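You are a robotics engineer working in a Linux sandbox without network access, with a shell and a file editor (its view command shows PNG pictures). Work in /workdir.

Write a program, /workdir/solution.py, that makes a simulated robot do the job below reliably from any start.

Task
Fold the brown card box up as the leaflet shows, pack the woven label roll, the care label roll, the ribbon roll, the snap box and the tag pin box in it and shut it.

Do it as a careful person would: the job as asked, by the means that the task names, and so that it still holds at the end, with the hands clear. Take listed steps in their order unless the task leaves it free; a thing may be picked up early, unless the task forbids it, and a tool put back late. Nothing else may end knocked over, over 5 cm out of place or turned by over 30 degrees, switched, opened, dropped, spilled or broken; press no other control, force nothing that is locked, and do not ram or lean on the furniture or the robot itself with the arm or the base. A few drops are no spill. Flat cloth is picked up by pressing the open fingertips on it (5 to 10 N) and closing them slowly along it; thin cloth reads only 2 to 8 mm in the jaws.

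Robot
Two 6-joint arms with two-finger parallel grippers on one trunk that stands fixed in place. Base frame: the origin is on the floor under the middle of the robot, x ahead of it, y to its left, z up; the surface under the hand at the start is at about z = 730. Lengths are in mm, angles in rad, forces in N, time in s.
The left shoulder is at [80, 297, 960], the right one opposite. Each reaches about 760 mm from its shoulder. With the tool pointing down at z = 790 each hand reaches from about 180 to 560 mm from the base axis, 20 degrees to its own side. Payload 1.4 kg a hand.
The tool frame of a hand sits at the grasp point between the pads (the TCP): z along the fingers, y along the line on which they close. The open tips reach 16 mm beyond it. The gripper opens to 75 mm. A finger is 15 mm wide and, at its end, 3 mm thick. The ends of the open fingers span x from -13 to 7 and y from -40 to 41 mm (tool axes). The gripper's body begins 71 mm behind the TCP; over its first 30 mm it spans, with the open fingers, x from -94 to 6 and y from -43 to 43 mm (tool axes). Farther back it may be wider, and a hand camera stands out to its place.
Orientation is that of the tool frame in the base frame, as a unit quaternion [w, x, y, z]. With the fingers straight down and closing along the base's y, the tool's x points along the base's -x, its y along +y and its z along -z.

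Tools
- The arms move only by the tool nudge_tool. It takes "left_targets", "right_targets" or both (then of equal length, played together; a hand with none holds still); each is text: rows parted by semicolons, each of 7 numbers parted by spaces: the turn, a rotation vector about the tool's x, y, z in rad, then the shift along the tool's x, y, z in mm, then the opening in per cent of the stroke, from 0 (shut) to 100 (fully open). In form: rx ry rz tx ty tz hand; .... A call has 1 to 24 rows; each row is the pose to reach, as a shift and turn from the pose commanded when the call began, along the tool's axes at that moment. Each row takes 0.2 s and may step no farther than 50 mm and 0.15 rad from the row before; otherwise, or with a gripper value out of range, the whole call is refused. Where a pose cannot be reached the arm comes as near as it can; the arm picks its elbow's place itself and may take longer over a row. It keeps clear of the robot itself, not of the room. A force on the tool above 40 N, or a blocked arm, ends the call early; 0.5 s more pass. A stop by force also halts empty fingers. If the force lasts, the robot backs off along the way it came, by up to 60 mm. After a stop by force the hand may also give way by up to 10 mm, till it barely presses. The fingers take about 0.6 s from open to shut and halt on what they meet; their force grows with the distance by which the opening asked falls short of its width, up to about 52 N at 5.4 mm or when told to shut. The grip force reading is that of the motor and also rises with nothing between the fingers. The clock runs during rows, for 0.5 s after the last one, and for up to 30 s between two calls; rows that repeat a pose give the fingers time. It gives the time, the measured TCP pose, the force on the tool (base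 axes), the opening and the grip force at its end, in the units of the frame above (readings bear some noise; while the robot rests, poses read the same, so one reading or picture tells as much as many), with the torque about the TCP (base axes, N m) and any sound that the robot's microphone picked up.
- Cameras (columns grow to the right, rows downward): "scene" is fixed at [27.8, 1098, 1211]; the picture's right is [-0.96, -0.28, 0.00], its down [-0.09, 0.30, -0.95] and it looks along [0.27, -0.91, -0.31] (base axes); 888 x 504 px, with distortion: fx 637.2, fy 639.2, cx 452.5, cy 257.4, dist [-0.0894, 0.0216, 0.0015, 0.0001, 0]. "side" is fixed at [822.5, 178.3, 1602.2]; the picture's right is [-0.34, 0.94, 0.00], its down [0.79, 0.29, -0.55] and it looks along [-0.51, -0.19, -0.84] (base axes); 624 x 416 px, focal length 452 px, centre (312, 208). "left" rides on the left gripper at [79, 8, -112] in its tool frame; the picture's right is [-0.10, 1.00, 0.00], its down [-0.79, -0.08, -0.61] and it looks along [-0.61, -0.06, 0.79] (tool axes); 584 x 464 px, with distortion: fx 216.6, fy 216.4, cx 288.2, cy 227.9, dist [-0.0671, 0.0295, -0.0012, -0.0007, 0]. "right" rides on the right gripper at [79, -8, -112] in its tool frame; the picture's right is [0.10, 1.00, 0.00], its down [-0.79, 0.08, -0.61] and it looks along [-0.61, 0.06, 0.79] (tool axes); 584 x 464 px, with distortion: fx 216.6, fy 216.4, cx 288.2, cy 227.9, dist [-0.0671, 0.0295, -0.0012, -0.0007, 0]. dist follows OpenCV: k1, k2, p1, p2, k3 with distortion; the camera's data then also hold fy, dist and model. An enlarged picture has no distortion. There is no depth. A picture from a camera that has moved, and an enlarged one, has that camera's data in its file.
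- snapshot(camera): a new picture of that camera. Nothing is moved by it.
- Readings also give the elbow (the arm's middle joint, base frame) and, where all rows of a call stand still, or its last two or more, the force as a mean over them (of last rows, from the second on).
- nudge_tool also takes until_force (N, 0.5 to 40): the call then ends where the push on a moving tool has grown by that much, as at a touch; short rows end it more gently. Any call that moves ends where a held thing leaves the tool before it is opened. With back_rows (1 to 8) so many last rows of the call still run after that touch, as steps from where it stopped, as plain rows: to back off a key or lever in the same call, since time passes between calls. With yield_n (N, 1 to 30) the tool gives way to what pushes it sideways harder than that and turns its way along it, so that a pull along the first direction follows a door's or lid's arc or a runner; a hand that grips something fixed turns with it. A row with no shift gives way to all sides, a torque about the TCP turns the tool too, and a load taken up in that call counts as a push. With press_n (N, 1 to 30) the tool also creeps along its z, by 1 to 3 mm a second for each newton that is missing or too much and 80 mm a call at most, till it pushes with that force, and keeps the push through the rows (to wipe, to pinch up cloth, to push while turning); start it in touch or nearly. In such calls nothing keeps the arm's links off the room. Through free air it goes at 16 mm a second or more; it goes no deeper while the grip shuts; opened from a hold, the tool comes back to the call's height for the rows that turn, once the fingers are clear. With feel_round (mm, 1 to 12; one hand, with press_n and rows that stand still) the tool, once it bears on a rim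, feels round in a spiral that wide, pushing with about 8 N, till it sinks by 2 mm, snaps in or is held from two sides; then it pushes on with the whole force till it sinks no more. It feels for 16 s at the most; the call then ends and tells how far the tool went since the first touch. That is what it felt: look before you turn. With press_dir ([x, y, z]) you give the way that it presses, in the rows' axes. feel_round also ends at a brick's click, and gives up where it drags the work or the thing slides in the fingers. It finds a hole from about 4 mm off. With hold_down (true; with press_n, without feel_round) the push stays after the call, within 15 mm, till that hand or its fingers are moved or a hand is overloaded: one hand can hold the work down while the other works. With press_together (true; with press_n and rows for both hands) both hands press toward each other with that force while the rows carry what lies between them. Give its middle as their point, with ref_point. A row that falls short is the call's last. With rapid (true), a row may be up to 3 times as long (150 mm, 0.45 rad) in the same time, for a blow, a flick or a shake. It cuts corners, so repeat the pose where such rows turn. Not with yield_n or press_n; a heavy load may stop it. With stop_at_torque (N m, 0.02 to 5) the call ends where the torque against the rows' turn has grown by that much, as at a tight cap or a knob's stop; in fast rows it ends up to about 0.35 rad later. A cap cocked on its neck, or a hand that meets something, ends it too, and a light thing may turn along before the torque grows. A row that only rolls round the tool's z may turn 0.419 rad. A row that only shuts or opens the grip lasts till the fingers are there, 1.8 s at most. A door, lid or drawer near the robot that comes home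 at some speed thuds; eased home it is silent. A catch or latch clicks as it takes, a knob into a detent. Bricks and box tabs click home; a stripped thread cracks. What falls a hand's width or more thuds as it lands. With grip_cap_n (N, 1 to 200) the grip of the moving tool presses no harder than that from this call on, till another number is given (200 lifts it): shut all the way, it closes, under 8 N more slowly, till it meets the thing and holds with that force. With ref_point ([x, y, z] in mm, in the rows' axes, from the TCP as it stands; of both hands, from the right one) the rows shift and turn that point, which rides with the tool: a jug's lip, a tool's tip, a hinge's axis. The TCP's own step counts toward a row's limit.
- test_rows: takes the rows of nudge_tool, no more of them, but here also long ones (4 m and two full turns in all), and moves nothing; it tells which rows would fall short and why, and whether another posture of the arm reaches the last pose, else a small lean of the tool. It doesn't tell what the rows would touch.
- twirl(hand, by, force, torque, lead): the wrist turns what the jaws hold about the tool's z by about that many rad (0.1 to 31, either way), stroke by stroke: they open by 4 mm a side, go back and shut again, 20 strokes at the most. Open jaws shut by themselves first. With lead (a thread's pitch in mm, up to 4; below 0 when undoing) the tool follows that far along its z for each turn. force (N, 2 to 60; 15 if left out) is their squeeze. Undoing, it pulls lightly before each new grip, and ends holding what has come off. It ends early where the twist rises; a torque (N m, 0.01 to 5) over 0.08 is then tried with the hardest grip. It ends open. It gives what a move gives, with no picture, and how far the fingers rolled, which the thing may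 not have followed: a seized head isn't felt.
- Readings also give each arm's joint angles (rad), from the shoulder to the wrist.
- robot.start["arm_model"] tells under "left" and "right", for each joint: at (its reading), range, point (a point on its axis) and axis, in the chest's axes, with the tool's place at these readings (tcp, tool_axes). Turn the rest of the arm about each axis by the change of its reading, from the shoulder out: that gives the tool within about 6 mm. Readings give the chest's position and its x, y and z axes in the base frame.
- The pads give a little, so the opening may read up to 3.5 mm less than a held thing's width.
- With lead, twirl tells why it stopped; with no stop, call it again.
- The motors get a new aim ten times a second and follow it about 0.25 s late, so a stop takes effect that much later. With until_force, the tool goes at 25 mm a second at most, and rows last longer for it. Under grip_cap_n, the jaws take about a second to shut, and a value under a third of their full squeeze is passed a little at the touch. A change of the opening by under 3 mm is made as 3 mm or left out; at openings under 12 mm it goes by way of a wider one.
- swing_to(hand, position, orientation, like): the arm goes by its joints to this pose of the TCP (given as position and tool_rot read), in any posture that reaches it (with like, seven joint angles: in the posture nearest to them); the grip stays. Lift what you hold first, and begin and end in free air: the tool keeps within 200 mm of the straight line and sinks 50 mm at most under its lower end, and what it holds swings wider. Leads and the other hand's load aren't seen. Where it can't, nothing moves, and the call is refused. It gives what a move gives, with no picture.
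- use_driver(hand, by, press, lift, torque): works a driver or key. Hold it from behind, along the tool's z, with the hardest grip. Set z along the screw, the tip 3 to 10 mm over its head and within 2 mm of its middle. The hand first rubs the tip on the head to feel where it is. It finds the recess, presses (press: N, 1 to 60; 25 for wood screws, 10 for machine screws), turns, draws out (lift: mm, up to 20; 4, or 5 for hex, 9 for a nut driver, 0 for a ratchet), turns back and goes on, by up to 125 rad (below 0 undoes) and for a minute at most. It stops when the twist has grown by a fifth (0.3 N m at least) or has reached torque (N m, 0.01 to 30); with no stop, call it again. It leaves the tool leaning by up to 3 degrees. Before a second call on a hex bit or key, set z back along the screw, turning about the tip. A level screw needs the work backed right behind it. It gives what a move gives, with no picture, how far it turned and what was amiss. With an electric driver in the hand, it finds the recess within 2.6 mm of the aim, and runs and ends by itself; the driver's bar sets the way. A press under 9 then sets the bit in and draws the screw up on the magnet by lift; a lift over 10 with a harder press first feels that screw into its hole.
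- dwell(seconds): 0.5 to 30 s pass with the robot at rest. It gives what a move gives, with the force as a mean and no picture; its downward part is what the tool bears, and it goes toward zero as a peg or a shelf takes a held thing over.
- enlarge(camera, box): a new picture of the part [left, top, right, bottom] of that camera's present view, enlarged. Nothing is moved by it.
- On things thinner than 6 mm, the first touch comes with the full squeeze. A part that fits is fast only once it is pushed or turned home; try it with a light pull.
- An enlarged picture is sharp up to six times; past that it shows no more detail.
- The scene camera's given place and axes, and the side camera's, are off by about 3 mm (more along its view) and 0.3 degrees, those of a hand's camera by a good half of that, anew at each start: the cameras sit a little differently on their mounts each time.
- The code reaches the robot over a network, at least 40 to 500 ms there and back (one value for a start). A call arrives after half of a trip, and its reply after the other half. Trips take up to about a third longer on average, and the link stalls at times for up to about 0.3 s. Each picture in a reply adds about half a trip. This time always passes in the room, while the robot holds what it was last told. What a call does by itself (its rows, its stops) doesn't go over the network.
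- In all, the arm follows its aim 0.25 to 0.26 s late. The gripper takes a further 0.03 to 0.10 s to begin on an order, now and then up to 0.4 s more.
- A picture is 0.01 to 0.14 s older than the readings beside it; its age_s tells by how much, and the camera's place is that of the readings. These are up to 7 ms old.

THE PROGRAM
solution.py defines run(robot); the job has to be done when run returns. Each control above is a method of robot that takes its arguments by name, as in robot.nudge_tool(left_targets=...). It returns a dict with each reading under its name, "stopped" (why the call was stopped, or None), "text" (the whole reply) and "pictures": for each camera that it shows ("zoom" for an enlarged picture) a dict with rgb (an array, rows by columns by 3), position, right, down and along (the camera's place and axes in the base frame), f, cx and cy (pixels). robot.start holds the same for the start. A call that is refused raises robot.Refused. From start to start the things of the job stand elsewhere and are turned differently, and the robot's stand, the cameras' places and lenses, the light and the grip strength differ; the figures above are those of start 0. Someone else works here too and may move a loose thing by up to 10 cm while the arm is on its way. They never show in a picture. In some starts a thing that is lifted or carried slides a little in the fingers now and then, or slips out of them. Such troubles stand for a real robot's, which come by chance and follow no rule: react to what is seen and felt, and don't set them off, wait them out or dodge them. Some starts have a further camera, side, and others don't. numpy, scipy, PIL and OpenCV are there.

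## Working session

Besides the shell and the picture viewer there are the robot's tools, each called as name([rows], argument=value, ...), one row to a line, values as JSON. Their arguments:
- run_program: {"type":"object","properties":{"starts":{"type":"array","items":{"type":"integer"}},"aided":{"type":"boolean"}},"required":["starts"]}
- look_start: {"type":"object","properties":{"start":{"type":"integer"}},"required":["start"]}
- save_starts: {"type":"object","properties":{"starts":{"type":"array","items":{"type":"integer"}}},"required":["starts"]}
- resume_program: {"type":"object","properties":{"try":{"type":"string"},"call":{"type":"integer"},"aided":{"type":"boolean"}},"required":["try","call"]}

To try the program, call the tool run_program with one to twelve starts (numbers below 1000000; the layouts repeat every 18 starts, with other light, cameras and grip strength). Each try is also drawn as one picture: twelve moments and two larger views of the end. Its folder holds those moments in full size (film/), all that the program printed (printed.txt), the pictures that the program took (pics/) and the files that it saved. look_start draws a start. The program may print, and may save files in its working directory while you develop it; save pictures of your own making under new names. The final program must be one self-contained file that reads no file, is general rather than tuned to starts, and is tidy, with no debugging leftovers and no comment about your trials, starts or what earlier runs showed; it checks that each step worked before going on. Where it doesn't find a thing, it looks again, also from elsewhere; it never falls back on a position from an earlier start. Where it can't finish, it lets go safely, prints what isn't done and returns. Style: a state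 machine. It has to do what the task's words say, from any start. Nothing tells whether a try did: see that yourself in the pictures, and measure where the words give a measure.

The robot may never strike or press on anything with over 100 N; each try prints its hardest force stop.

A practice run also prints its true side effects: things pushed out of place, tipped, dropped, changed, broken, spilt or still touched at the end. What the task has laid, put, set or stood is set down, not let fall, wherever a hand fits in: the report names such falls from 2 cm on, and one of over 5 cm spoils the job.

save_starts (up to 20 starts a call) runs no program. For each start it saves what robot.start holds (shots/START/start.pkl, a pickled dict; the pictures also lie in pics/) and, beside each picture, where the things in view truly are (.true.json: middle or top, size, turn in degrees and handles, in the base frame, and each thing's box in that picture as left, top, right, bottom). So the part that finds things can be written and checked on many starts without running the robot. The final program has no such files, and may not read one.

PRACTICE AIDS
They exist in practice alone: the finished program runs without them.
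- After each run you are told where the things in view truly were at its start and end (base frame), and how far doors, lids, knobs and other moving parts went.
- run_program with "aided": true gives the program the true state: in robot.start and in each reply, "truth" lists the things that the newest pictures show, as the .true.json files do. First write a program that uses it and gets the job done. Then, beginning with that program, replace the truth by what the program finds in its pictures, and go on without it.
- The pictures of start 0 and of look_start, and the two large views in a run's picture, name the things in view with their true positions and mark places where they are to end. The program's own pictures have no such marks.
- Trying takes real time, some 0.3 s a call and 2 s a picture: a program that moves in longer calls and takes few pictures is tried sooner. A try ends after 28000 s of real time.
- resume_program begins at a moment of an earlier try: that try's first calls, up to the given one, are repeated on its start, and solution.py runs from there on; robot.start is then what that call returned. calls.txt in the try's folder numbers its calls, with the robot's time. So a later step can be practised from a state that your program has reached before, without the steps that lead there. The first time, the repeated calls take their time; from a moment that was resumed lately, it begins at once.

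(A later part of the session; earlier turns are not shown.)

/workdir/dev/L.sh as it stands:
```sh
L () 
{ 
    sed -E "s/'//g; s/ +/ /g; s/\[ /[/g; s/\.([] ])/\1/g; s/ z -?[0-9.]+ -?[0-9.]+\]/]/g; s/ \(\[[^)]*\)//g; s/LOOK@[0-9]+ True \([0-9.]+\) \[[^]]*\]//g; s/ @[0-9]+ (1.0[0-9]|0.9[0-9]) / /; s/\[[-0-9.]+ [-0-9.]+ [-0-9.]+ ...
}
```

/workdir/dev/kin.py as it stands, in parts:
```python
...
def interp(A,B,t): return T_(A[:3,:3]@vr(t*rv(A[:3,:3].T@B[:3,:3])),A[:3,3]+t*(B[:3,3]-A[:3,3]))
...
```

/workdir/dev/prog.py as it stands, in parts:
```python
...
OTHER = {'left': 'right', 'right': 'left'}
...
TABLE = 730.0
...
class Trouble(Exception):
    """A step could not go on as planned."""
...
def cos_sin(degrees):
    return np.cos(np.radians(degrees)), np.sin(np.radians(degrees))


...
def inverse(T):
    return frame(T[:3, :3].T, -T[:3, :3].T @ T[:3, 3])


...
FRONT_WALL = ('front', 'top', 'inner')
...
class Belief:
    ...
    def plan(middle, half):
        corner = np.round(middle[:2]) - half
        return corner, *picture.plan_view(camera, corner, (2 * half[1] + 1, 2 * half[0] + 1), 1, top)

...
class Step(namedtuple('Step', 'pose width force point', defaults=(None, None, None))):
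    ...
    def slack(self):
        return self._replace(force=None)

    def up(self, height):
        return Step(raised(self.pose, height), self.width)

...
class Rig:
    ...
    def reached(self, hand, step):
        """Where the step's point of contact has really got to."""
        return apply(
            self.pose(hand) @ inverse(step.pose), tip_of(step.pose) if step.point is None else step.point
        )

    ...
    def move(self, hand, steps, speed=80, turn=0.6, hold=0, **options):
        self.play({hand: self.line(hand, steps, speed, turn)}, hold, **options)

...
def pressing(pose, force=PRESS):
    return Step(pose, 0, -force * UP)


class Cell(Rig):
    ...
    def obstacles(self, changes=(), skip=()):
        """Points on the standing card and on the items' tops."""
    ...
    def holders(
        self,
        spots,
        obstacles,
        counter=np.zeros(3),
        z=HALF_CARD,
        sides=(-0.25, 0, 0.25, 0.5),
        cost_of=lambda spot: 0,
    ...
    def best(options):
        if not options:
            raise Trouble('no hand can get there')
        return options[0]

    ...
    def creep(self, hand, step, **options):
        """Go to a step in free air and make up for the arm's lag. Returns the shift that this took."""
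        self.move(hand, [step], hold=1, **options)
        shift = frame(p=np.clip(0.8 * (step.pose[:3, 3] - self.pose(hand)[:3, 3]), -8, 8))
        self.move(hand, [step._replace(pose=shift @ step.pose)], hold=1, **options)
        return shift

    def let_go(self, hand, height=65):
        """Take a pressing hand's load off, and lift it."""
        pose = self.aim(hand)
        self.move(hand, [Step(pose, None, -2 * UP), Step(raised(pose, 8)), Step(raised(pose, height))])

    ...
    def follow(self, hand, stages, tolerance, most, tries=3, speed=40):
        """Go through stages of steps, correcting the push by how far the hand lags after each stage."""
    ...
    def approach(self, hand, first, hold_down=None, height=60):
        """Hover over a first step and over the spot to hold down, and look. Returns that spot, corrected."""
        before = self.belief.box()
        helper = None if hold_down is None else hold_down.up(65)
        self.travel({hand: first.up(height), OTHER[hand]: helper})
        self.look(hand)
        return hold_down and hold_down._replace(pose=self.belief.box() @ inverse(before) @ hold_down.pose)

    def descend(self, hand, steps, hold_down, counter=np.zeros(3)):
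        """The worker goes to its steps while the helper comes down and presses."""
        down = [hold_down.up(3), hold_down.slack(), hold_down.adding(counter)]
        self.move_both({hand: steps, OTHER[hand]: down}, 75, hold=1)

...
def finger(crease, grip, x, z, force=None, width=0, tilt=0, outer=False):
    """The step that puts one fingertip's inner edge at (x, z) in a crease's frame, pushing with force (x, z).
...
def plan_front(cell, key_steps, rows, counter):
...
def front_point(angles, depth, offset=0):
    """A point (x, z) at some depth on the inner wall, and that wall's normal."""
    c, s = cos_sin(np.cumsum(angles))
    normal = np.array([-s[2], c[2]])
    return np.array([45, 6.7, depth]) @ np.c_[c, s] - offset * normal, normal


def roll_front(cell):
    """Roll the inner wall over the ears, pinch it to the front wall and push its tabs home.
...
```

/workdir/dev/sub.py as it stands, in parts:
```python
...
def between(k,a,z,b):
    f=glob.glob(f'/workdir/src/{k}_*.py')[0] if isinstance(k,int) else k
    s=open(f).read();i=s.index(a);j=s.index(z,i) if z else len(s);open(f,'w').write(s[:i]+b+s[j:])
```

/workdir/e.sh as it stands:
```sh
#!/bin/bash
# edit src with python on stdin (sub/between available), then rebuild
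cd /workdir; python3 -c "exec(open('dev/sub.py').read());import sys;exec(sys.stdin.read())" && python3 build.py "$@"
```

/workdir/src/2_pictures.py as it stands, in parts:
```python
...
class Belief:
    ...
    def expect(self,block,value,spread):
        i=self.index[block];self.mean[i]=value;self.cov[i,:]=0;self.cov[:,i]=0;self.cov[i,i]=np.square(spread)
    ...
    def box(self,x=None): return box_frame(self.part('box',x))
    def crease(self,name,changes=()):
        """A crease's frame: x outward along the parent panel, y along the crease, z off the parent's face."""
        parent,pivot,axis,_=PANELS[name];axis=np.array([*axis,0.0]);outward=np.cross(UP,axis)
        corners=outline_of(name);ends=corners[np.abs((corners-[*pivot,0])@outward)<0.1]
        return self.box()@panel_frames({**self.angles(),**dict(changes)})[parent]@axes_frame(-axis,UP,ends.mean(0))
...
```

```bash
cd /workdir && sed -n 48,124p src/4_rig.py; echo ------; sed -n 1,42p src/5_cell.py; echo -----; sed -n 195,216p src/6_folding.py
```

```text
        return fine if fine is not None and np.abs(fine-coarse).max()<0.004 else coarse
    def opening(self,hand): return self.reply[hand+'_gripper_width']
    def pose(self,hand): return self.belief.true_pose(hand,self.joints(hand))
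    def aim(self,hand): return self.belief.true_pose(hand,self.wanted[hand].q)
    def reached(self,hand,step):
        """Where the step's point of contact has really got to."""
        return apply(self.pose(hand)@inverse(step.pose),tip_of(step.pose) if step.point is None else step.point)
    def command_for(self,hand,row):
        """The pose to command so that the arm, with its friction, bears the row's load at the row's angles."""
        torques=load_torques(hand,row.q,row.wrench);give=torques/STIFFNESS
        friction=(FRICTION+LOAD_FRICTION*np.abs(torques-weight_torques(hand,row.q)))*self.heading[hand]+BIAS
        lead=apart(forward(hand,row.q+friction+give),forward(hand,row.q))[0]
        q=row.q+friction+give/max(1,lead/MOST_LEAD,np.abs(give).max()/0.45)
        return forward(hand,np.clip(q,JOINT_LOW+0.002,JOINT_HIGH-0.002))
    def take_stock(self):
        """After a stop both hands are commanded to where they are."""
        self.adrift=set(HANDS)
        for hand in HANDS:
            self.commanded[hand]=read_pose(self.reply,hand);self.heading[hand]=np.zeros(6)
            self.wanted[hand]=Row(self.joints(hand),np.zeros(6),self.wanted[hand].width)
    def send(self,targets,carrying=False,**options):
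        """Play (pose, width) targets. Card that slips from the jaws is no trouble; a carried item is."""
        rows=split_long_rows(self.commanded,targets)
        while left:=len(next(iter(rows.values()))):
            n=-(-left//-(-left//24))
            texts={hand+'_targets':rows_text(self.commanded[hand],*zip(*rows[hand][:n])) for hand in rows}
            reply=self.call('nudge_tool',**texts,**options)
            if reply['stopped'] and(carrying or 'left the tool' not in reply['text']):
                self.take_stock();raise Trouble(f"stopped: {reply['stopped']}")
            if reply['stopped']:
                n=int(re.search(r'in row (\d+)',reply['text'])[1])-1
                rest={hand:rows.get(hand,[(self.commanded[hand],self.wanted[hand].width)]*left)[n:] for hand in HANDS}
                self.commanded={hand:read_pose(reply,hand) for hand in HANDS};self.adrift=set(HANDS)
                rows=split_long_rows(self.commanded,rest);continue
            self.commanded.update({hand:rows[hand][n-1][0] for hand in rows})
            self.check_reach(reply,rows);rows={hand:rows[hand][n:] for hand in rows}
    def check_reach(self,reply,hands):
        misses=[float(mm) for mm in re.findall(r'short by ([\d.]+) mm',reply['text'])]
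        if misses: self.adrift|=set(hands)
        if misses and max(misses)>14:
            for hand in hands:
                self.wanted[hand]=self.wanted[hand]._replace(q=self.joints(hand))
                self.commanded[hand]=self.command_for(hand,self.wanted[hand])
            raise Trouble('a pose was out of reach')
    def realign(self):
        """Give hands whose commanded pose is in doubt an absolute one. They must be in free air."""
        for hand in sorted(self.adrift):
            q=self.wanted[hand].q;T=forward(hand,q);turn=np.roll(Rotation.from_matrix(T[:3,:3]).as_quat(),1)
            self.adrift.discard(hand)
            self.call('swing_to',hand=hand,position=T[:3,3].tolist(),orientation=turn.tolist(),like=np.insert(q,2,0).tolist())
            self.commanded[hand]=T;self.heading[hand]=np.zeros(6)
    def play(self,paths,hold=0,**options):
        """Play each hand's rows together, and keep the last for hold more rows."""
        n=max(len(path) for path in paths.values())+hold;targets={hand:[] for hand in paths}
        for hand,path in paths.items():
            for row in path+path[-1:]*(n-len(path)):
                self.heading[hand]=np.clip(self.heading[hand]+(row.q-self.wanted[hand].q)/0.003,-1,1)
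                self.wanted[hand]=row
                targets[hand].append((self.command_for(hand,row),row.width))
        self.send(targets,**options)
    def line(self,hand,steps,speed=80,turn=0.6):
        """Rows that go straight from step to step."""
        rows=[];start=self.aim(hand);_,load,width=self.wanted[hand]
        for step in steps:
            width=width if step.width is None else step.width;change=step.wrench()-load;distance,angle=apart(start,step.pose)
            n=int(max(5*distance/speed,5*angle/turn,np.linalg.norm(change)/7)-1e-4)+1
            for t in np.arange(1,n+1)/n:
                q=self.belief.motor_angles(hand,between(start,step.pose,t))
                if joint_margin(q)<0: raise Trouble(f'the {hand} hand cannot reach {step.pose[:3,3].round()}')
                rows.append(Row(q,load+t*change,width))
            start,load=step.pose,load+change
        return rows
    def move(self,hand,steps,speed=80,turn=0.6,hold=0,**options):
        self.play({hand:self.line(hand,steps,speed,turn)},hold,**options)
    def move_both(self,steps,speed=80,hold=0,**options):
        self.play({hand:self.line(hand,steps[hand],speed) for hand in steps},hold,**options)
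    def stay(self,hand,rows,**options): self.play({hand:[self.wanted[hand]]*rows},**options)
------
"§ Placing the arms"
"# An arm is a set of balls (x, y, z, radius in the tool's frame): two fingers, the gripper with its camera, the wrist and the forearm. GUARDS are the radii that keep one arm's command clear of the other's."
FINGER_BALLS=np.array([(0,0,11,5),(-3,1,0,9),(-8,2,-14,12),(-8,4,-32,14),(-30,4,-28,13),(-8,8,-48,17),(-40,8,-48,18),(-72,8,-52,17)],float)
PALM_BALLS=np.array([(x,y,-70,20) for x in(-78,-55,-32,-8) for y in(-24,0,24)]+[(-44,0,z,30) for z in(-100,-120,-140,-166,-185)]+[(88,0,-122,18)]+[(x,0,-122,8) for x in(0,18,36,54,70)],float)
RADII=np.r_[FINGER_BALLS[:,3],FINGER_BALLS[:,3],PALM_BALLS[:,3],[30]*3,[32]*3,25,[32]*9]
GUARDS=RADII+np.r_[[-10]*16,[-5]*3,[-14]*10,-8,2,2,5,-8,[-3]*5,0,0,6,0,3,1,7,[0]*9]
BULK=~np.isin(np.arange(len(RADII)),np.r_[0:5,8:13])
PARKED={hand:solve_arm(hand,tool([290,-MIRROR[hand]*330,960],-UP,[-1,0,0])) for hand in HANDS}
PRESS=22
Option=namedtuple('Option','value slack hand choice balls commanded')
def arm_balls(hand,q,width):
    T,points,axes=arm_chain(hand,q);elbow,cuff,wrist=points[2:5];inward=MIRROR[hand]*axes[4]
    finger=FINGER_BALLS[:,:3]+[0,width/2,0]
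    return np.vstack([apply(T,np.r_[finger,finger*[1,-1,1],PALM_BALLS[:,:3]]),wrist-np.outer([30,45,65],inward),cuff+np.outer([0,-20,20],axes[3]),(cuff+wrist)/2-40*inward,elbow+np.outer(np.linspace(0,0.9,9),cuff-elbow)])
def trunk_gap(balls): return(np.maximum(balls[...,0]-170,balls[...,2]-875)-RADII).min()
def arm_gap(one,other,radii=RADII):
    n=len(radii);distances=cdist(np.reshape(one,(-1,3)),np.reshape(other,(-1,3)))
    return(distances.reshape(-1,n,len(other),n).min((0,2))-radii[:,None]-radii).min()
def finger_gap(step,points):
    """How far the two wedge-shaped fingers stay from some points."""
    x,y,z=apply(inverse(step.pose),points).T;depth=16-z;y=np.abs(y)-step.width/2
    faces=[-depth,depth-71,x-7,(-x-6-0.85*depth)/1.31,-y,y-np.interp(depth,[0,26,66],[3,6,22])]
    return np.max(faces,0).min(initial=99)
def joint_path(hand,stations,width):
    rows=[]
    for a,b in zip(stations,stations[1:]):
        distance,angle=apart(forward(hand,a),forward(hand,b))
        n=int(max(np.abs(b-a).max()/0.13,distance/42,angle/0.13))+1
        rows+=[Row(q,np.zeros(6),width) for q in np.linspace(a,b,n+1)[1:]]
    return rows
def pressing(pose,force=PRESS): return Step(pose,0,-force*UP)
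class Cell(Rig):
    """The arms with what is known of the work place: the table's bounds, the box and the items."""
    def __init__(self,robot):
        super().__init__(robot)
        self.near_edge=250.0;self.far_bound=800.0;self.right_bound=-560.0;self.left_bound=450.0
        self.items={};self.packed={};self.hold=None;self.variety=0;self.random=np.random.default_rng(0)
    def places(self):
        """Where the items on the table and those in the box are, in the base frame."""
        return{**self.items,**{name:self.belief.box()@local for name,local in self.packed.items()}}
    def is_over_floor(self,place):
        x,y,_=apply(inverse(self.belief.box()),place[:3,3]);return abs(x)<96 and abs(y)<66
-----
        tip=tip-gap*normal+5*lift
        return Step(frame(R,tip-16*R[:,2]),0,force*(normal+0.8*lift),tip)
    def key_steps(choice):
        start=at(choice,first,gap=9).slack();return[start,at(choice,70).slack(),at(choice,final,2.5),start.up(60)]
    obstacles=cell.obstacles(skip=[name]);workers=[]
    for hand in HANDS:
        choices=[]
        for out,side,roll,follow in product((-0.15,0,0.2,0.4,0.6,0.8),(-0.4,-0.2,0,0.2,0.4),0.45*np.arange(-4,5),(0,0.4,0.8)):
            choice=(leaning(hand,apply(crease,[25,0,25]),out,side,roll)[:3,:3],follow)
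            tipping=max(contact(choice,angle,upright)[3] for angle in(10,30,50))
            lever=tipping<0.8 and min(contact(choice,angle,crease)[4] for angle in(80,110,final))
            if lever>20: choices.append((*choice,4*abs(out)+6*abs(side)+35*tipping+0.3*(reach-lever)))
        workers+=cell.options(choices,key_steps,lambda choice:choice[2],obstacles,[hand])
    spots=[(-40*sx,-35*sy),(0,-35*sy),(-40*sx,0)]
    if sy<0 or belief.angle('front')<5: spots+=[(x*sx,150 if sy<0 else -95) for x in(0,-50)]
    worker,helper,_=cell.team(sorted(workers,key=lambda option:-option.value),cell.holders(spots,cell.obstacles()))
    hand,choice=worker.hand,worker.choice
    hold_down=cell.approach(hand,at(choice,first,gap=9),pressing(helper.choice[0]));crease=belief.crease(name)
    cell.descend(hand,[at(choice,first,gap=9)],hold_down)
    stages=[[at(choice,angle,2) for angle in angles] for angles in(np.linspace(first,100,14),np.linspace(110,final,4))]
    cell.follow(hand,stages,tolerance=7,most=5,tries=2,speed=50);cell.stay(hand,2)
    cell.move(hand,[at(choice,115,1),at(choice,85),at(choice,55),at(choice,55).up(60)]);cell.let_go(OTHER[hand])
```

```bash
cd /workdir && cat dev/tail.py dev/L2.sh; cat dev/hooks.py | head -120; ls runs | tail -30
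```

```text
exec(open('/workdir/dev/hooks.py').read())
import pickle,functools,traceback
TRUE={'front wall':'front','wall top':'top','inner wall':'inner','back wall':'back','right lid wing':'right wing','left lid wing':'left wing','lid flap':'flap'}
AB=lambda n:''.join(w[0] for w in n.split()) if ' ' in n else n
OFFS=[];TRUTH={};COUNT=[0];SHARES=[]
class Stop(BaseException): pass
_call=Rig.call
def call(s,name,**a):
    COUNT[0]+=1;r=_call(s,name,**a)
    if 'blocked' in str(r.get('stopped')):
        h='left' if 'left' in r['stopped'] else 'right';note('BLOCK',(100*(solve_arm(h,s.command_for(h,s.wanted[h]))-s.joints(h))).round(),(100*(s.wanted[h].q-s.joints(h))).round())
    if name=='nudge_tool':
        for h in HANDS:
            if h+'_targets' in a and np.abs(s.wanted[h].wrench).max()>8:
                v=np.array(a[h+'_targets'].split(';')[-1].split(),float);T=s.commanded[h]@twist_frame(v);q=solve_arm(h,T)
                if q is not None: OFFS.append(np.r_[COUNT[0],'blocked' in str(r.get('stopped')) and h in r['stopped'],q-s.joints(h),apart(T,read_pose(r,h)),r[h+'_contact_force'],s.wanted[h].wrench[:3]])
    if r.get('stopped'): note('STOP@%d'%COUNT[0],str(r['stopped'])[:40])
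    if 'heard' in r['text']: note('@%d'%COUNT[0],*re.findall('heard:.*',r['text']))
    if 'short by' in r['text']: note('SHORT@%d'%COUNT[0],max(map(float,re.findall(r'short by ([\d.]+) mm',r['text'])),default=0))
    if name=='snapshot':
        for t in r.get('truth') or[]:
            n=t['name']
            if n=='brown card box': TRUTH['box']=(COUNT[0],np.r_[t['centre'][:2],np.radians(t['yaw'])])
            elif 'now' in t and n.startswith('brown'): TRUTH[TRUE.get(n[15:],n[15:])]=(COUNT[0],t['now'])
            elif n in ITEMS: TRUTH[n]=(COUNT[0],np.r_[t['centre'],t['yaw'],t['tilt']])
    return r
Rig.call=call
def fresh(): return{k:v for k,(n,v) in TRUTH.items() if n>=COUNT[0]-1}
_picture=Belief.picture
def picture(s,camera,shot):
    p=_picture(s,camera,shot);p.shot=shot;return p
Belief.picture=picture
around(Belief,'align',lambda r,b,p:note(p.camera[0]+'%.2f'%SHARES[-1]))
around(Belief,'fit',lambda r,*a:SHARES.append(r))
def boxerr(b):
    t=fresh().get('box')
    return None if t is None else np.r_[b.part('box')[:2]-t[:2],np.degrees(wrap(b.part('box')[2]-t[2]))]
def dump(kind,s,pictures,**k):
    b=s.belief;shots=[(p.camera,{**p.shot,'rgb':cv2.imencode('.png',np.ascontiguousarray(p.shot['rgb']))[1]}) for p in pictures]
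    return dict(kind=kind,mean=b.mean.copy(),cov=b.cov.copy(),mount=b.mount,shots=shots,truth=fresh(),places=s.places(),**k)
_settle=Cell.settle_on;INSIDE=[0]
def settle_on(s,pictures,*a,**k):
    if INSIDE[0]: return _settle(s,pictures,*a,**k)
    d=dump('look',s,pictures);SHARES.clear();r=_settle(s,pictures,*a,**k);e=boxerr(s.belief)
    if not r or len(SHARES)>1 or e is not None and np.abs(e).max()>6: note('LOOK@%d'%COUNT[0],r,tuple(SHARES),e);pickle.dump(d,open('l%04d.pkl'%COUNT[0],'wb'))
    return r
Cell.settle_on=settle_on
_measure=Cell.measure;SHOWN={}
def measure(s,pictures,creases):
    b=s.belief;d=dump('measure',s,pictures,creases=creases);pickle.dump(d,open('m%04d.pkl'%COUNT[0],'wb'));t=fresh();SHARES.clear()
    if 'truth' in OPT:
        for k in CREASES:
            if k in t: b.expect(k,t[k],1.5)
    INSIDE[0]=1
    try: r=_measure(s,pictures,creases)
    finally: INSIDE[0]=0
    flush();e=boxerr(b);A=b.angles()
    note('  @%d'%COUNT[0],'' if r else 'FAIL','%.2f'%SHARES[-1],'%.0f,%.0f,%.0f'%(*b.part('box')[:2],np.degrees(b.part('box')[2])),'' if e is None or np.abs(e).max()<5 else e)
    for k in CREASES:
        if k in creases or k in t and abs(t[k]-A[k])>5 or abs(t.get(k,A[k])-SHOWN.get(k,0))>4: note(AB(k)+'=%.0f'%A[k]+('/%.0f'%t[k] if k in t else ''));SHOWN[k]=t.get(k,A[k])
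    return r
Cell.measure=measure
_spot=spot_items
def spot_items(cell,p,names,middle,half):
    r=_spot(cell,p,names,middle,half);t=fresh();bad=False
    for n in names:
        if n in r and n in t:
            e=r[n][1][:2,3]-t[n][:2];dy=0 if ITEMS[n].is_round else np.degrees(wrap(2*(yaw_of(r[n][1])-np.radians(t[n][3]))))/2
            if np.abs(e).max()>8 or abs(dy)>7: note('ITEM@%d'%COUNT[0],AB(n),r[n][0],e,dy)
        elif n not in r and half[0]<200: note('MISS@%d'%COUNT[0],AB(n))
    pickle.dump(dump('items',cell,[p],names=names,middle=middle,half=half),open('i%04d.pkl'%COUNT[0],'wb'))
    return r
Cell.note=(lambda f:lambda s,n,p:(f(s,n,p),n in s.packed and np.abs(s.packed[n][:2,3]-SHOWN.get(n,999)).max()>3 and(note(AB(n),s.packed[n][:2,3].round()),SHOWN.update({n:s.packed[n][:2,3]}))))(Cell.note)
KEYS='commanded heading adrift near_edge far_bound right_bound left_bound items packed variety'.split()
def save(j,name):
    c=j.cell;d={k:getattr(c,k) for k in KEYS};r={k:v for k,v in c.reply.items() if k.startswith(HANDS) or k=='t'}
    d.update(wanted={h:tuple(w) for h,w in c.wanted.items()},hold=c.hold and tuple(c.hold),reply=r,mean=c.belief.mean,cov=c.belief.cov,mount=c.belief.mount,tries=dict(j.tries),prised=j.prised,in_doubt=j.in_doubt,stage=j.stage,state=name,count=COUNT[0])
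    pickle.dump(d,open('s%04d.pkl'%COUNT[0],'wb'))
def state(name):
    f=getattr(Job,name)
    @functools.wraps(f)
    def g(j):
        flush();save(j,name);note('[%d]'%COUNT[0])
        if name==OPT.get('until') or COUNT[0]>int(OPT.get('calls',1500)): raise Stop
        try: return f(j)
        finally: flush()
    setattr(Job,name,g)
for _n in'survey clear sides ears front cover back pack shut check'.split(): state(_n)
if 'extra' in OPT: exec(open('/workdir/dev/'+OPT['extra']).read())
def run(robot):
    d=pickle.load(open(OPT['resume'],'rb')) if 'resume' in OPT else None
    if d:
        class Proxy:
            start=pickle.load(open('/workdir/shots/0/start.pkl','rb'))
            def __getattr__(s,k): return getattr(robot,k)
        j=Job(Proxy());c=j.cell;b=c.belief
        for k in KEYS+['reply']: setattr(c,k,d[k])
        c.wanted={h:Row(*w) for h,w in d['wanted'].items()};c.hold=d['hold'] and Hold(*d['hold']);b.mean,b.cov,b.mount=d['mean'],d['cov'],d['mount']
        j.tries=Counter(d['tries']);j.prised=d['prised'];j.in_doubt=d['in_doubt'];j.stage=d.get('stage');j.state=getattr(j,d['state']);COUNT[0]=d['count'];SHOWN.update(b.angles())
    else: j=Job(robot)
    try: j.run();flush();print('DONE',COUNT[0],j.cell.reply.get('t'))
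    except GiveUp as e: flush();j.abandon(e)
    except Stop: flush();print('stopped at',COUNT[0])
    except Exception: flush();print(''.join(traceback.format_exc().splitlines(True)[-10:]))
    np.save('offs.npy',np.array(OFFS));print(' '*2500)
_prise=prise;_pl=Rig.play;INP=[0]
def prise(cell,name):
    INP[0]=1
    try: return _prise(cell,name)
    finally: INP[0]=0
def play_(s,paths,*a,**k):
    _pl(s,paths,*a,**k)
    if INP[0]:
        for h in paths:
            if s.wanted[h].wrench[2]<-5: note('(%.1f z%.0f w%.0f)'%(np.degrees(s.pose(h)[2,1]-s.aim(h)[2,1])*np.sign(s.aim(h)[:3,1]@(s.aim(h)[:3,3]-s.belief.box()@[0,0,0,1]@np.eye(4)[:,:3])),tip_of(s.pose(h))[2]-tip_of(s.aim(h))[2],s.opening(h)))
Rig.play=play_
if 'trace' in OPT:
    WATCH=OPT['trace'].split(',');_play=Rig.play
    def play(s,paths,*a,**k):
        n=int(OPT.get('split',999));m=max(map(len,paths.values()))
        if m>n and any(s.aim(h)[2,3]<TABLE+60 and s.belief.true_pose(h,paths[h][-1].q)[2,3]<TABLE+60 for h in paths):
            play(s,{h:p[:n] for h,p in paths.items()},**k);return play(s,{h:p[n:] or p[-1:] for h,p in paths.items()},*a,**k)
        _play(s,paths,*a,**k);low=[h for h in paths if s.pose(h)[2,3]<TABLE+int(OPT.get('low',85))]
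        if not low: return
        flush();Bi=inverse(s.belief.box());n=COUNT[0];s.call('snapshot',camera=OPT.get('cam',low[0]));t=fresh()
        f=lambda v:','.join('%.0f'%x for x in v)
        print('   %d'%n,*['%s=%.0f'%(w,v) for w in WATCH for k,v in t.items() if AB(k)==w],*['| %s %s want %s w%.0f F%s m%s'%(h[0],f(apply(Bi,tip_of(s.pose(h)))),f(apply(Bi,tip_of(s.aim(h)))),s.opening(h),f(Bi[:3,:3]@s.wanted[h].wrench[:3]),f(Bi[:3,:3]@s.reply[h+'_contact_force'])) for h in low[:int(OPT.get('hands',1))]])
    Rig.play=play

if 'run_x' in globals(): run=run_x
. /workdir/dev/L.sh
M () { L $1 400 | sed -E 's/\(-?[0-9.]+ z-?[0-9]+ w([0-9]+)\)/\1/g; s/stopped in row ([0-9]+) \(([lr])[a-z]* hand\): /r\1\2 /g; s/\(the readings are.*//; s/ +/ /g' | cut -c1-${2:-210}; }
# logging hooks shared by the dry run and by dev builds (exec'd in the program's namespace)
import time as _time
np.set_printoptions(precision=1,suppress=True,linewidth=200)
def short(v):
    if isinstance(v,(float,np.floating)): return '%.3g'%v
    if isinstance(v,np.ndarray): return '['+' '.join('%.0f'%x for x in v[:3,3])+' z %.1f %.1f]'%tuple(v[:2,2]) if v.shape==(4,4) else 'R' if v.shape==(3,3) else str(v)
    if isinstance(v,(tuple,list)): return '('+','.join(map(short,v[:5]))+')'
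    return str(v)
LINE=[]
def note(*a): LINE.append(' '.join(map(short,a)))
def flush():
    if LINE: print(' '.join(LINE));LINE.clear()
def logged(name):
    f=globals()[name]
    def g(cell,*a,**k):
        flush();note('>',name,*[x for x in a if not isinstance(x,list)][:2]);r=f(cell,*a,**k)
        if isinstance(r,(bool,np.bool_,list)): note('=',r)
        return r
    globals()[name]=g
for _n in'slide_box tow_box prise bend fold_ear set_panel lift_front roll_front lift_back pick_up set_down search'.split(): logged(_n)
def around(owner,name,after=None,before=None,static=False):
    f=globals()[name] if owner is None else getattr(owner,name)
    def g(*a,**k):
        if before: before(*a)
        r=f(*a,**k)
        if after: after(r,*a)
        return r
    if owner is None: globals()[name]=g
    else: setattr(owner,name,staticmethod(g) if static else g)
SLACKS=[]
def _opt(o): SLACKS.append(o.slack);note(o.hand[0].upper(),'s%.0f'%o.slack,o.choice)
around(Cell,'best',lambda r,*a:_opt(r),static=True)
around(Cell,'team',lambda r,*a:(_opt(r[0]),_opt(r[1]),SLACKS.append(r[2]-20),note('gap%.0f'%r[2])),static=True)
around(None,'plan_hold',lambda r,*a:(flush(),note('hold',a[1],'spot' if len(a)>2 else 'slot',r[0] and r[0][1:],'s%.0f'%r[1])))
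around(None,'carry_way',lambda r,c,h,*a:note('way n%d zmax%.0f s%.0f'%(len(r),max(s.pose[2,3] for s in r)-753,c.rate(h.hand,r,c.obstacles())[0]),'to',a[1]))
around(Lid,'take_up',before=lambda s,sh:(flush(),note('> lid',sh)))
around(Cell,'withdraw',before=lambda s:(flush(),note('> withdraw')))
_travel=Cell.travel;_gap=Cell.route_gap
def travel(s,goals):
    G=[];s.route_gap=lambda *a:(G.append(_gap(s,*a)),G[-1])[1]
    try: _travel(s,goals)
    finally: del s.route_gap
    if max(G)<6: note('ROUTE%.0f'%max(G))
Cell.travel=travel
066_start4
066_start7
067_start4
068_start4
069_start4
070_start4
071_start4
072_start0
072_start11
072_start15
072_start7
073_start15
074_start15
075_start1
076_start1
077_start11
077_start15
077_start7
078_start15
079_start1
079_start2
079_start3
079_start5
079_start6
079_start8
081_start6
082_start1
083_start1
084_start1
085_start8
```

```bash
cd /workdir && . dev/L2.sh; cat runs/085_start8/printed.txt | cut -c1-170 | head -70; for r in runs/072_start* runs/079_start*; do echo $r; M $r 200 | grep -A1 -E "^> (roll_front|lift_front)" | grep -v "^--" | cut -c1-150; done
```

```text
[308]
> roll_front L s25 (-15,0,1,0) R s20 ([378 -26 747 z 0.2 0.5],6.65) gap36
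   309 front=44 top=10 inner=1 | r 6,40,63 want 0,38,66 w0 F0,0,0 m-3,-3,-2
   313 front=43 top=10 inner=1 | l -15,-169,60 want -15,-169,61 w50 F0,0,0 m-0,-0,0
   315 front=94 top=20 inner=8 | l -16,-69,76 want -15,-77,75 w49 F0,4,-2 m4,-5,2
   317 front=96 top=52 inner=20 | l -16,-48,55 want -15,-52,40 w50 F0,-1,-8 m2,-3,14
   319 front=95 top=56 inner=24 | l -15,-45,50 want -15,-52,30 w42 F0,-2,-8 m1,-1,17
   321 front=92 top=62 inner=28 | l -16,-42,46 want -15,-53,25 w32 F0,0,-7 m2,-2,16
   323 front=90 top=77 inner=16 | l -18,-45,44 want -15,-56,22 w25 F0,0,-7 m-1,3,19
   325 front=89 top=89 inner=14 | l -18,-47,42 want -15,-58,20 w22 F0,0,-7 m0,2,19
   327 front=89 top=89 inner=14 | l -18,-50,42 want -15,-60,18 w18 F0,0,-7 m1,4,21
   329 front=89 top=90 inner=13 | l -18,-51,42 want -15,-62,17 w15 F0,0,-7 m0,3,19
   331 front=88 top=90 inner=13 | l -18,-53,42 want -15,-63,15 w12 F0,0,-7 m-1,4,18
   333 front=86 top=94 inner=13 | l -18,-56,42 want -15,-65,14 w9 F0,0,-7 m-0,3,19
   335 front=86 top=94 inner=13 | l -18,-58,42 want -15,-66,14 w7 F0,0,-7 m1,3,17
   337 front=86 top=94 inner=13 | l -17,-57,41 want -15,-64,14 w7 F0,0,-15 m1,-1,25
   339 front=86 top=95 inner=13 | l -17,-57,41 want -15,-64,14 w7 F0,0,-15 m2,-1,25
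   341 front=86 top=95 inner=13 | l -17,-57,41 want -15,-64,14 w7 F0,0,-18 m2,-2,29
   343 front=86 top=95 inner=13 | l -16,-57,39 want -15,-64,14 w7 F0,0,-20 m2,-1,30
   345 front=86 top=95 inner=14 | l -16,-55,42 want -15,-64,14 w7 F0,0,0 m1,-1,12
   347 front=53 top=56 inner=12 | l -17,-61,76 want -15,-64,75 w30 F0,0,0 m1,0,-2
   349 front=53 top=56 inner=12 | r -2,36,70 want 0,38,66 w0 F0,0,0 m-0,1,-1
= False
  @354  0.91 375,18,188  lfe=77/83 front=52/53 top=25/56 inner=50/12
[354]
stopped at 354
                                                                                                                                                                          
runs/072_start0
> lift_front True L s25 (0,0,1) R s25 gap37 @269 0.85 370,12,188 rs=91/71 ls=80/78 front=45/44 top=1/6 inner=6/1
[269]> roll_front L s25 (15,0,1) R s24 gap45 LOOK@272 True (0.697,0.692) = False @295 0.88 370,10,188 rs=90/90 ls=80/86 lfe=75/85 front=51/55 top=41/4
runs/072_start11
> lift_front True R s25 (0,0,-1) L s23 gap31 392,-33,-4 rs=79/78 ls=80/79 front=42/44 top=8/3 inner=0/1
[311]> roll_front R s25 (0,0,-1) L s16 gap32 = False @337 0.72 395,-32,-3 rs=79/83 ls=80/84 lfe=77/83 front=44/53 top=1/56 inner=82/8
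> roll_front R s25 (0,0,-1) L s23 gap25 LOOK@351 True (0.547,0.561) @366 heard: click, click = True 384,-24,-3 rs=90/90 ls=90 rfe=90/90 lfe=90 front=8
[377]> prise left wing L s19 (-13,-0.15,-1) 75 75 59 57 = True
runs/072_start15
runs/072_start7
> lift_front True L s25 (0,0,1) R s25 gap35 393,25,-176 rs=82/82 ls=81 front=44/45 top=3/4 inner=3/1
[286]> roll_front L s25 (15,0,1) R s25 gap43 = False @312 0.83 392,23,-176 rs=82/89 rfe=79/86 front=51/52 top=24/58 inner=49/12
runs/079_start1
> lift_front True L s25 (0,0,1,0) R s20 gap33 @367 0.85 378,17,189 rs=89/70 front=44/45 top=4/4 inner=3/1
[367]> roll_front L s25 (0,0.15,1,0) R s24 gap24 LOOK@370 True (0.696,0.392,0.701) = False 382,8,187 rs=81/80 ls=82/80 front=56/57 top=27/41 inner=20/
> roll_front L s25 (-15,0,1,0) R s22 gap22 STOP@412 r3l the held t STOP@414 r3l the held t = False @434 0.82 374,35,186 rs=81/89 ls=82/85 lfe=79/87 fr
[434]> roll_front L s25 (-15,0,1,0) R s22 gap22 = False @460 0.85 374,36,186 rs=81/89 lfe=79/90 front=56/58 top=52/58 inner=54/49
runs/079_start2
> lift_front True L s25 (0,0,1,0) R s25 gap38 381,34,-173 rs=78/77 ls=80 front=44/46 top=3/1 inner=3/1
[266]> roll_front L s25 (0,0,1,0) R s20 gap37 = False @292 0.74 381,32,-173 rs=78/84 rfe=74/85 lfe=76/85 front=54/56 top=41/48 inner=10/2
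> roll_front L s25 (15,0,1,0) R s21 gap30 LOOK@368 True (0.678,0.674) @374 heard: click, click = True 376,34,-175 rs=89 rfe=90 top=86/81 inner=93/98
[391]> tow_box L s25 (0,0,-1,0) 395,105,-165 
runs/079_start3
> lift_front True L s-1 (15,-0.15,1,0) R s20 gap33 384,39,187 front=0/0 top=-0/-0 inner=-0/0
[250]> lift_front False L s-3 (15,-0.15,1,0) R s25 gap75
> lift_front True L s0 (15,-0.3,1,0) R s20 gap32 384,40,187 front=0/0 top=-0/-0 inner=-0/-0
[274]> lift_front False L s-5 (0,-0.15,1,0) R s25 gap44
> lift_front True L s-4 (0,-0.15,1,0) R s19 gap36 385,41,187 front=-0/0 top=-0/-0 inner=1/-0
[298]> lift_front False L s-5 (15,-0.15,1,0) R s25 gap75
> lift_front True L s-3 (15,-0.15,1,0) R s20 gap33 385,42,187 front=0/0 top=-0/-0 inner=-0/-0
[322]> lift_front False L s-5 (15,-0.15,1,0) R s25 gap47
> lift_front True L s-7 (-15,-0.15,1,0) R s14 gap45 386,44,187 front=0/-0 top=-0/0 inner=-0/0
[346]Not done: could not lock the front wall (state front) The box is not shut Still to pack: woven label roll, care label roll, ribbon roll, snap box
runs/079_start5
> lift_front True L s25 (0,0,1,0) R s16 gap41 @410 0.66 380,33,182 rs=87/76 ls=79/77 front=45/45 top=2/5 inner=1/1
[410]> roll_front L s25 (-15,0.15,1,0) R s18 gap29 LOOK@413 True (0.407,0.66) = False @436 0.80 383,32,182 rs=86/84 ls=78/85 rfe=74/84 front=51/54 top
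runs/079_start6
> lift_front True L s25 (0,0,1,0) R s25 gap41 @410 0.85 375,22,189 rs=90/70 ls=78/76 front=45/44 top=0/6 inner=5/1
[410]> roll_front L s25 (-15,0,1,0) R s25 gap34 = False @436 0.89 375,20,189 rs=90/89 ls=78/84 lfe=72/83 front=52/54 top=45/47 inner=15/12
runs/079_start8
> lift_front True L s25 (0,0,1,0) R s22 gap35 @308 0.84 376,19,188 rs=91/71 ls=81/79 front=44/44 top=6/10 inner=4/1
[308]> roll_front L s25 (-15,0,1,0) R s20 gap36 = False @334 0.88 375,19,188 rs=90/89 ls=81/84 lfe=77/83 front=53/53 top=50/58 inner=17/10
```

```bash
cd /workdir && ./e.sh dev resume=/workdir/runs/079_start8/s0308.pkl trace=front,top,inner low=110 cam=side hands=1 until=cover calls=400 <<'EOF'
between(6,'def roll_front(cell):','def lift_back(cell):','''def roll_front(cell):
    """Roll the inner wall over the ears, pinch it to the front wall and push its tabs into their slots."""
    belief=cell.belief;crease=belief.crease('front');front,top,inner=(belief.angle(name) for name in FRONT_WALL)
    def at(grip,x,z,force=None,width=62,tilt=-0.08): return finger(crease,grip,x,z,force,width,-tilt)
    def on(grip,angles,force,width=62):
        (x,z),normal=front_point(angles,35,2);push=normal if sum(angles)<180 else np.array([0.1,-1])
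        tilt=np.interp(sum(angles),[60,100,130,175,215],[0,0.25,0.25,0,-0.08])
        return at(grip,x+2*max(0,-normal[0]),z,force*push,width,tilt)
    outside=max(front_point((front,top,inner),47,2)[0][0],45*cos_sin(front)[0])+12
    low=front_point((front,top,inner),30)[0][1];over=min(top+inner,110)
    start,upright,level,down=np.array([(front,0.8*over,0.2*over),(91,0.8*over+10,0.2*over+6),(91,70,max(20,over-55)),(91,80,47)])
    def key_steps(grip):
        return[at(grip,outside,low,tilt=0),on(grip,(91,30,8),9.5),on(grip,down,15,40),at(grip,outside,low+45,tilt=0)]
    hand,grip,hold_down=plan_front(cell,key_steps,(20,38),3)
    hold_down=cell.approach(hand,key_steps(grip)[0],hold_down,45);crease=belief.crease('front')
    cell.descend(hand,key_steps(grip)[:1],hold_down,3*crease[:3,0])
    cell.move(hand,[on(grip,start+t*(upright-start),4.8*min(1,0.3+t)) for t in np.linspace(0,1,9)],60)
    stages=[[on(grip,angles,force) for angles in np.linspace(a,b,n)] for a,b,n,force in((upright,level,6,10),(level,down,4,12.5))]
    cell.follow(hand,stages,5,6)
    if cell.reached(hand,stages[-1][-1])[2]>TABLE+40: raise Trouble('the inner wall did not go down')
    cell.move(hand,[on(grip,down,11,width) for width in(54,54,46,46,39)],hold=1,grip_cap_n=25)
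    for width in(32,26,22,18,15,12,9,6):
        cell.move(hand,[at(grip,2.5-width,np.interp(width,[9,18,32],[14,17,24]),(0,-7),width)],30,hold=2)
    for push,squeeze in((15,15),(15,11),(18,9),(20,8)):
        if cell.clicks<2: cell.move(hand,[at(grip,-7,14,(0,-push),9)._replace(width=6)],hold=3,grip_cap_n=squeeze)
    cell.move(hand,[at(grip,-7,14,None,9)._replace(width=6)],hold=1)
    cell.move(hand,[at(grip,-18,14,None,30,0)]*4+[at(grip,-18,75,None,30,0)]);cell.let_go(OTHER[hand])
    if cell.clicks: belief.lock_front()
    else:
        for name,angle in zip(FRONT_WALL,(55,55,50)): belief.expect(name,angle,8)
def seat_front(cell,station):
    """Press on top of the rolled front wall, which drives its tabs home."""
    belief=cell.belief;plan=cell.best(cell.holders([(station,-63.2)],cell.obstacles(skip=FRONT_WALL),z=47,sides=(0,0.25)))
    hand=plan.hand;seat=pressing(plan.choice[0],20);before=belief.box();cell.approach(hand,seat,height=40)
    seat=seat._replace(pose=belief.box()@inverse(before)@seat.pose);seat=seat._replace(pose=cell.creep(hand,seat.up(6))@seat.pose)
    cell.move(hand,[seat.slack()]+[seat._replace(force=seat.force*part) for part in(0.25,0.5,0.75,1)],hold=3);cell.let_go(hand)
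    belief.lock_front()
def lift_back(cell):''')
EOF
sed -n 1,60p dev/sub.py; grep -n "def expect\|def loosen\|def forget\|def angle\|def standing\|def crease" src/2_pictures.py
```

```text
import glob
def sub(k,a,b,n=1):
    f=glob.glob(f'/workdir/src/{k}_*.py')[0] if isinstance(k,int) else k
    s=open(f).read();assert a in s,(f,a);open(f,'w').write(s.replace(a,b,n))
def between(k,a,z,b):
    f=glob.glob(f'/workdir/src/{k}_*.py')[0] if isinstance(k,int) else k
    s=open(f).read();i=s.index(a);j=s.index(z,i) if z else len(s);open(f,'w').write(s[:i]+b+s[j:])
119:    def forget(self): self.mean=np.zeros(len(self.prior));self.cov=np.diag(self.prior**2)
120:    def expect(self,block,value,spread):
122:    def loosen(self,block,spread):
125:    def angle(self,name): return self.part(name)[0]
126:    def angles(self,x=None): return dict(zip(CREASES,self.part('creases',x)))
128:    def crease(self,name,changes=()):
133:    def standing(self,changes=(),skip=()):Traceback (most recent call last):
  File "/workdir/build.py", line 94, in <module>
    src=source();t=tidy(src)
                   ~~~~^^^^^
  File "/workdir/build.py", line 70, in tidy
    for line in Fix().visit(ast.parse(src)).split('\n'):
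                            ~~~~~~~~~^^^^^
    return compile(source, filename, mode, flags,
                   _feature_version=feature_version, optimize=optimize)
  File "<unknown>", line 1207
    def lift_back(cell):def lift_back(cell):
                        ^^^
SyntaxError: invalid syntax
```

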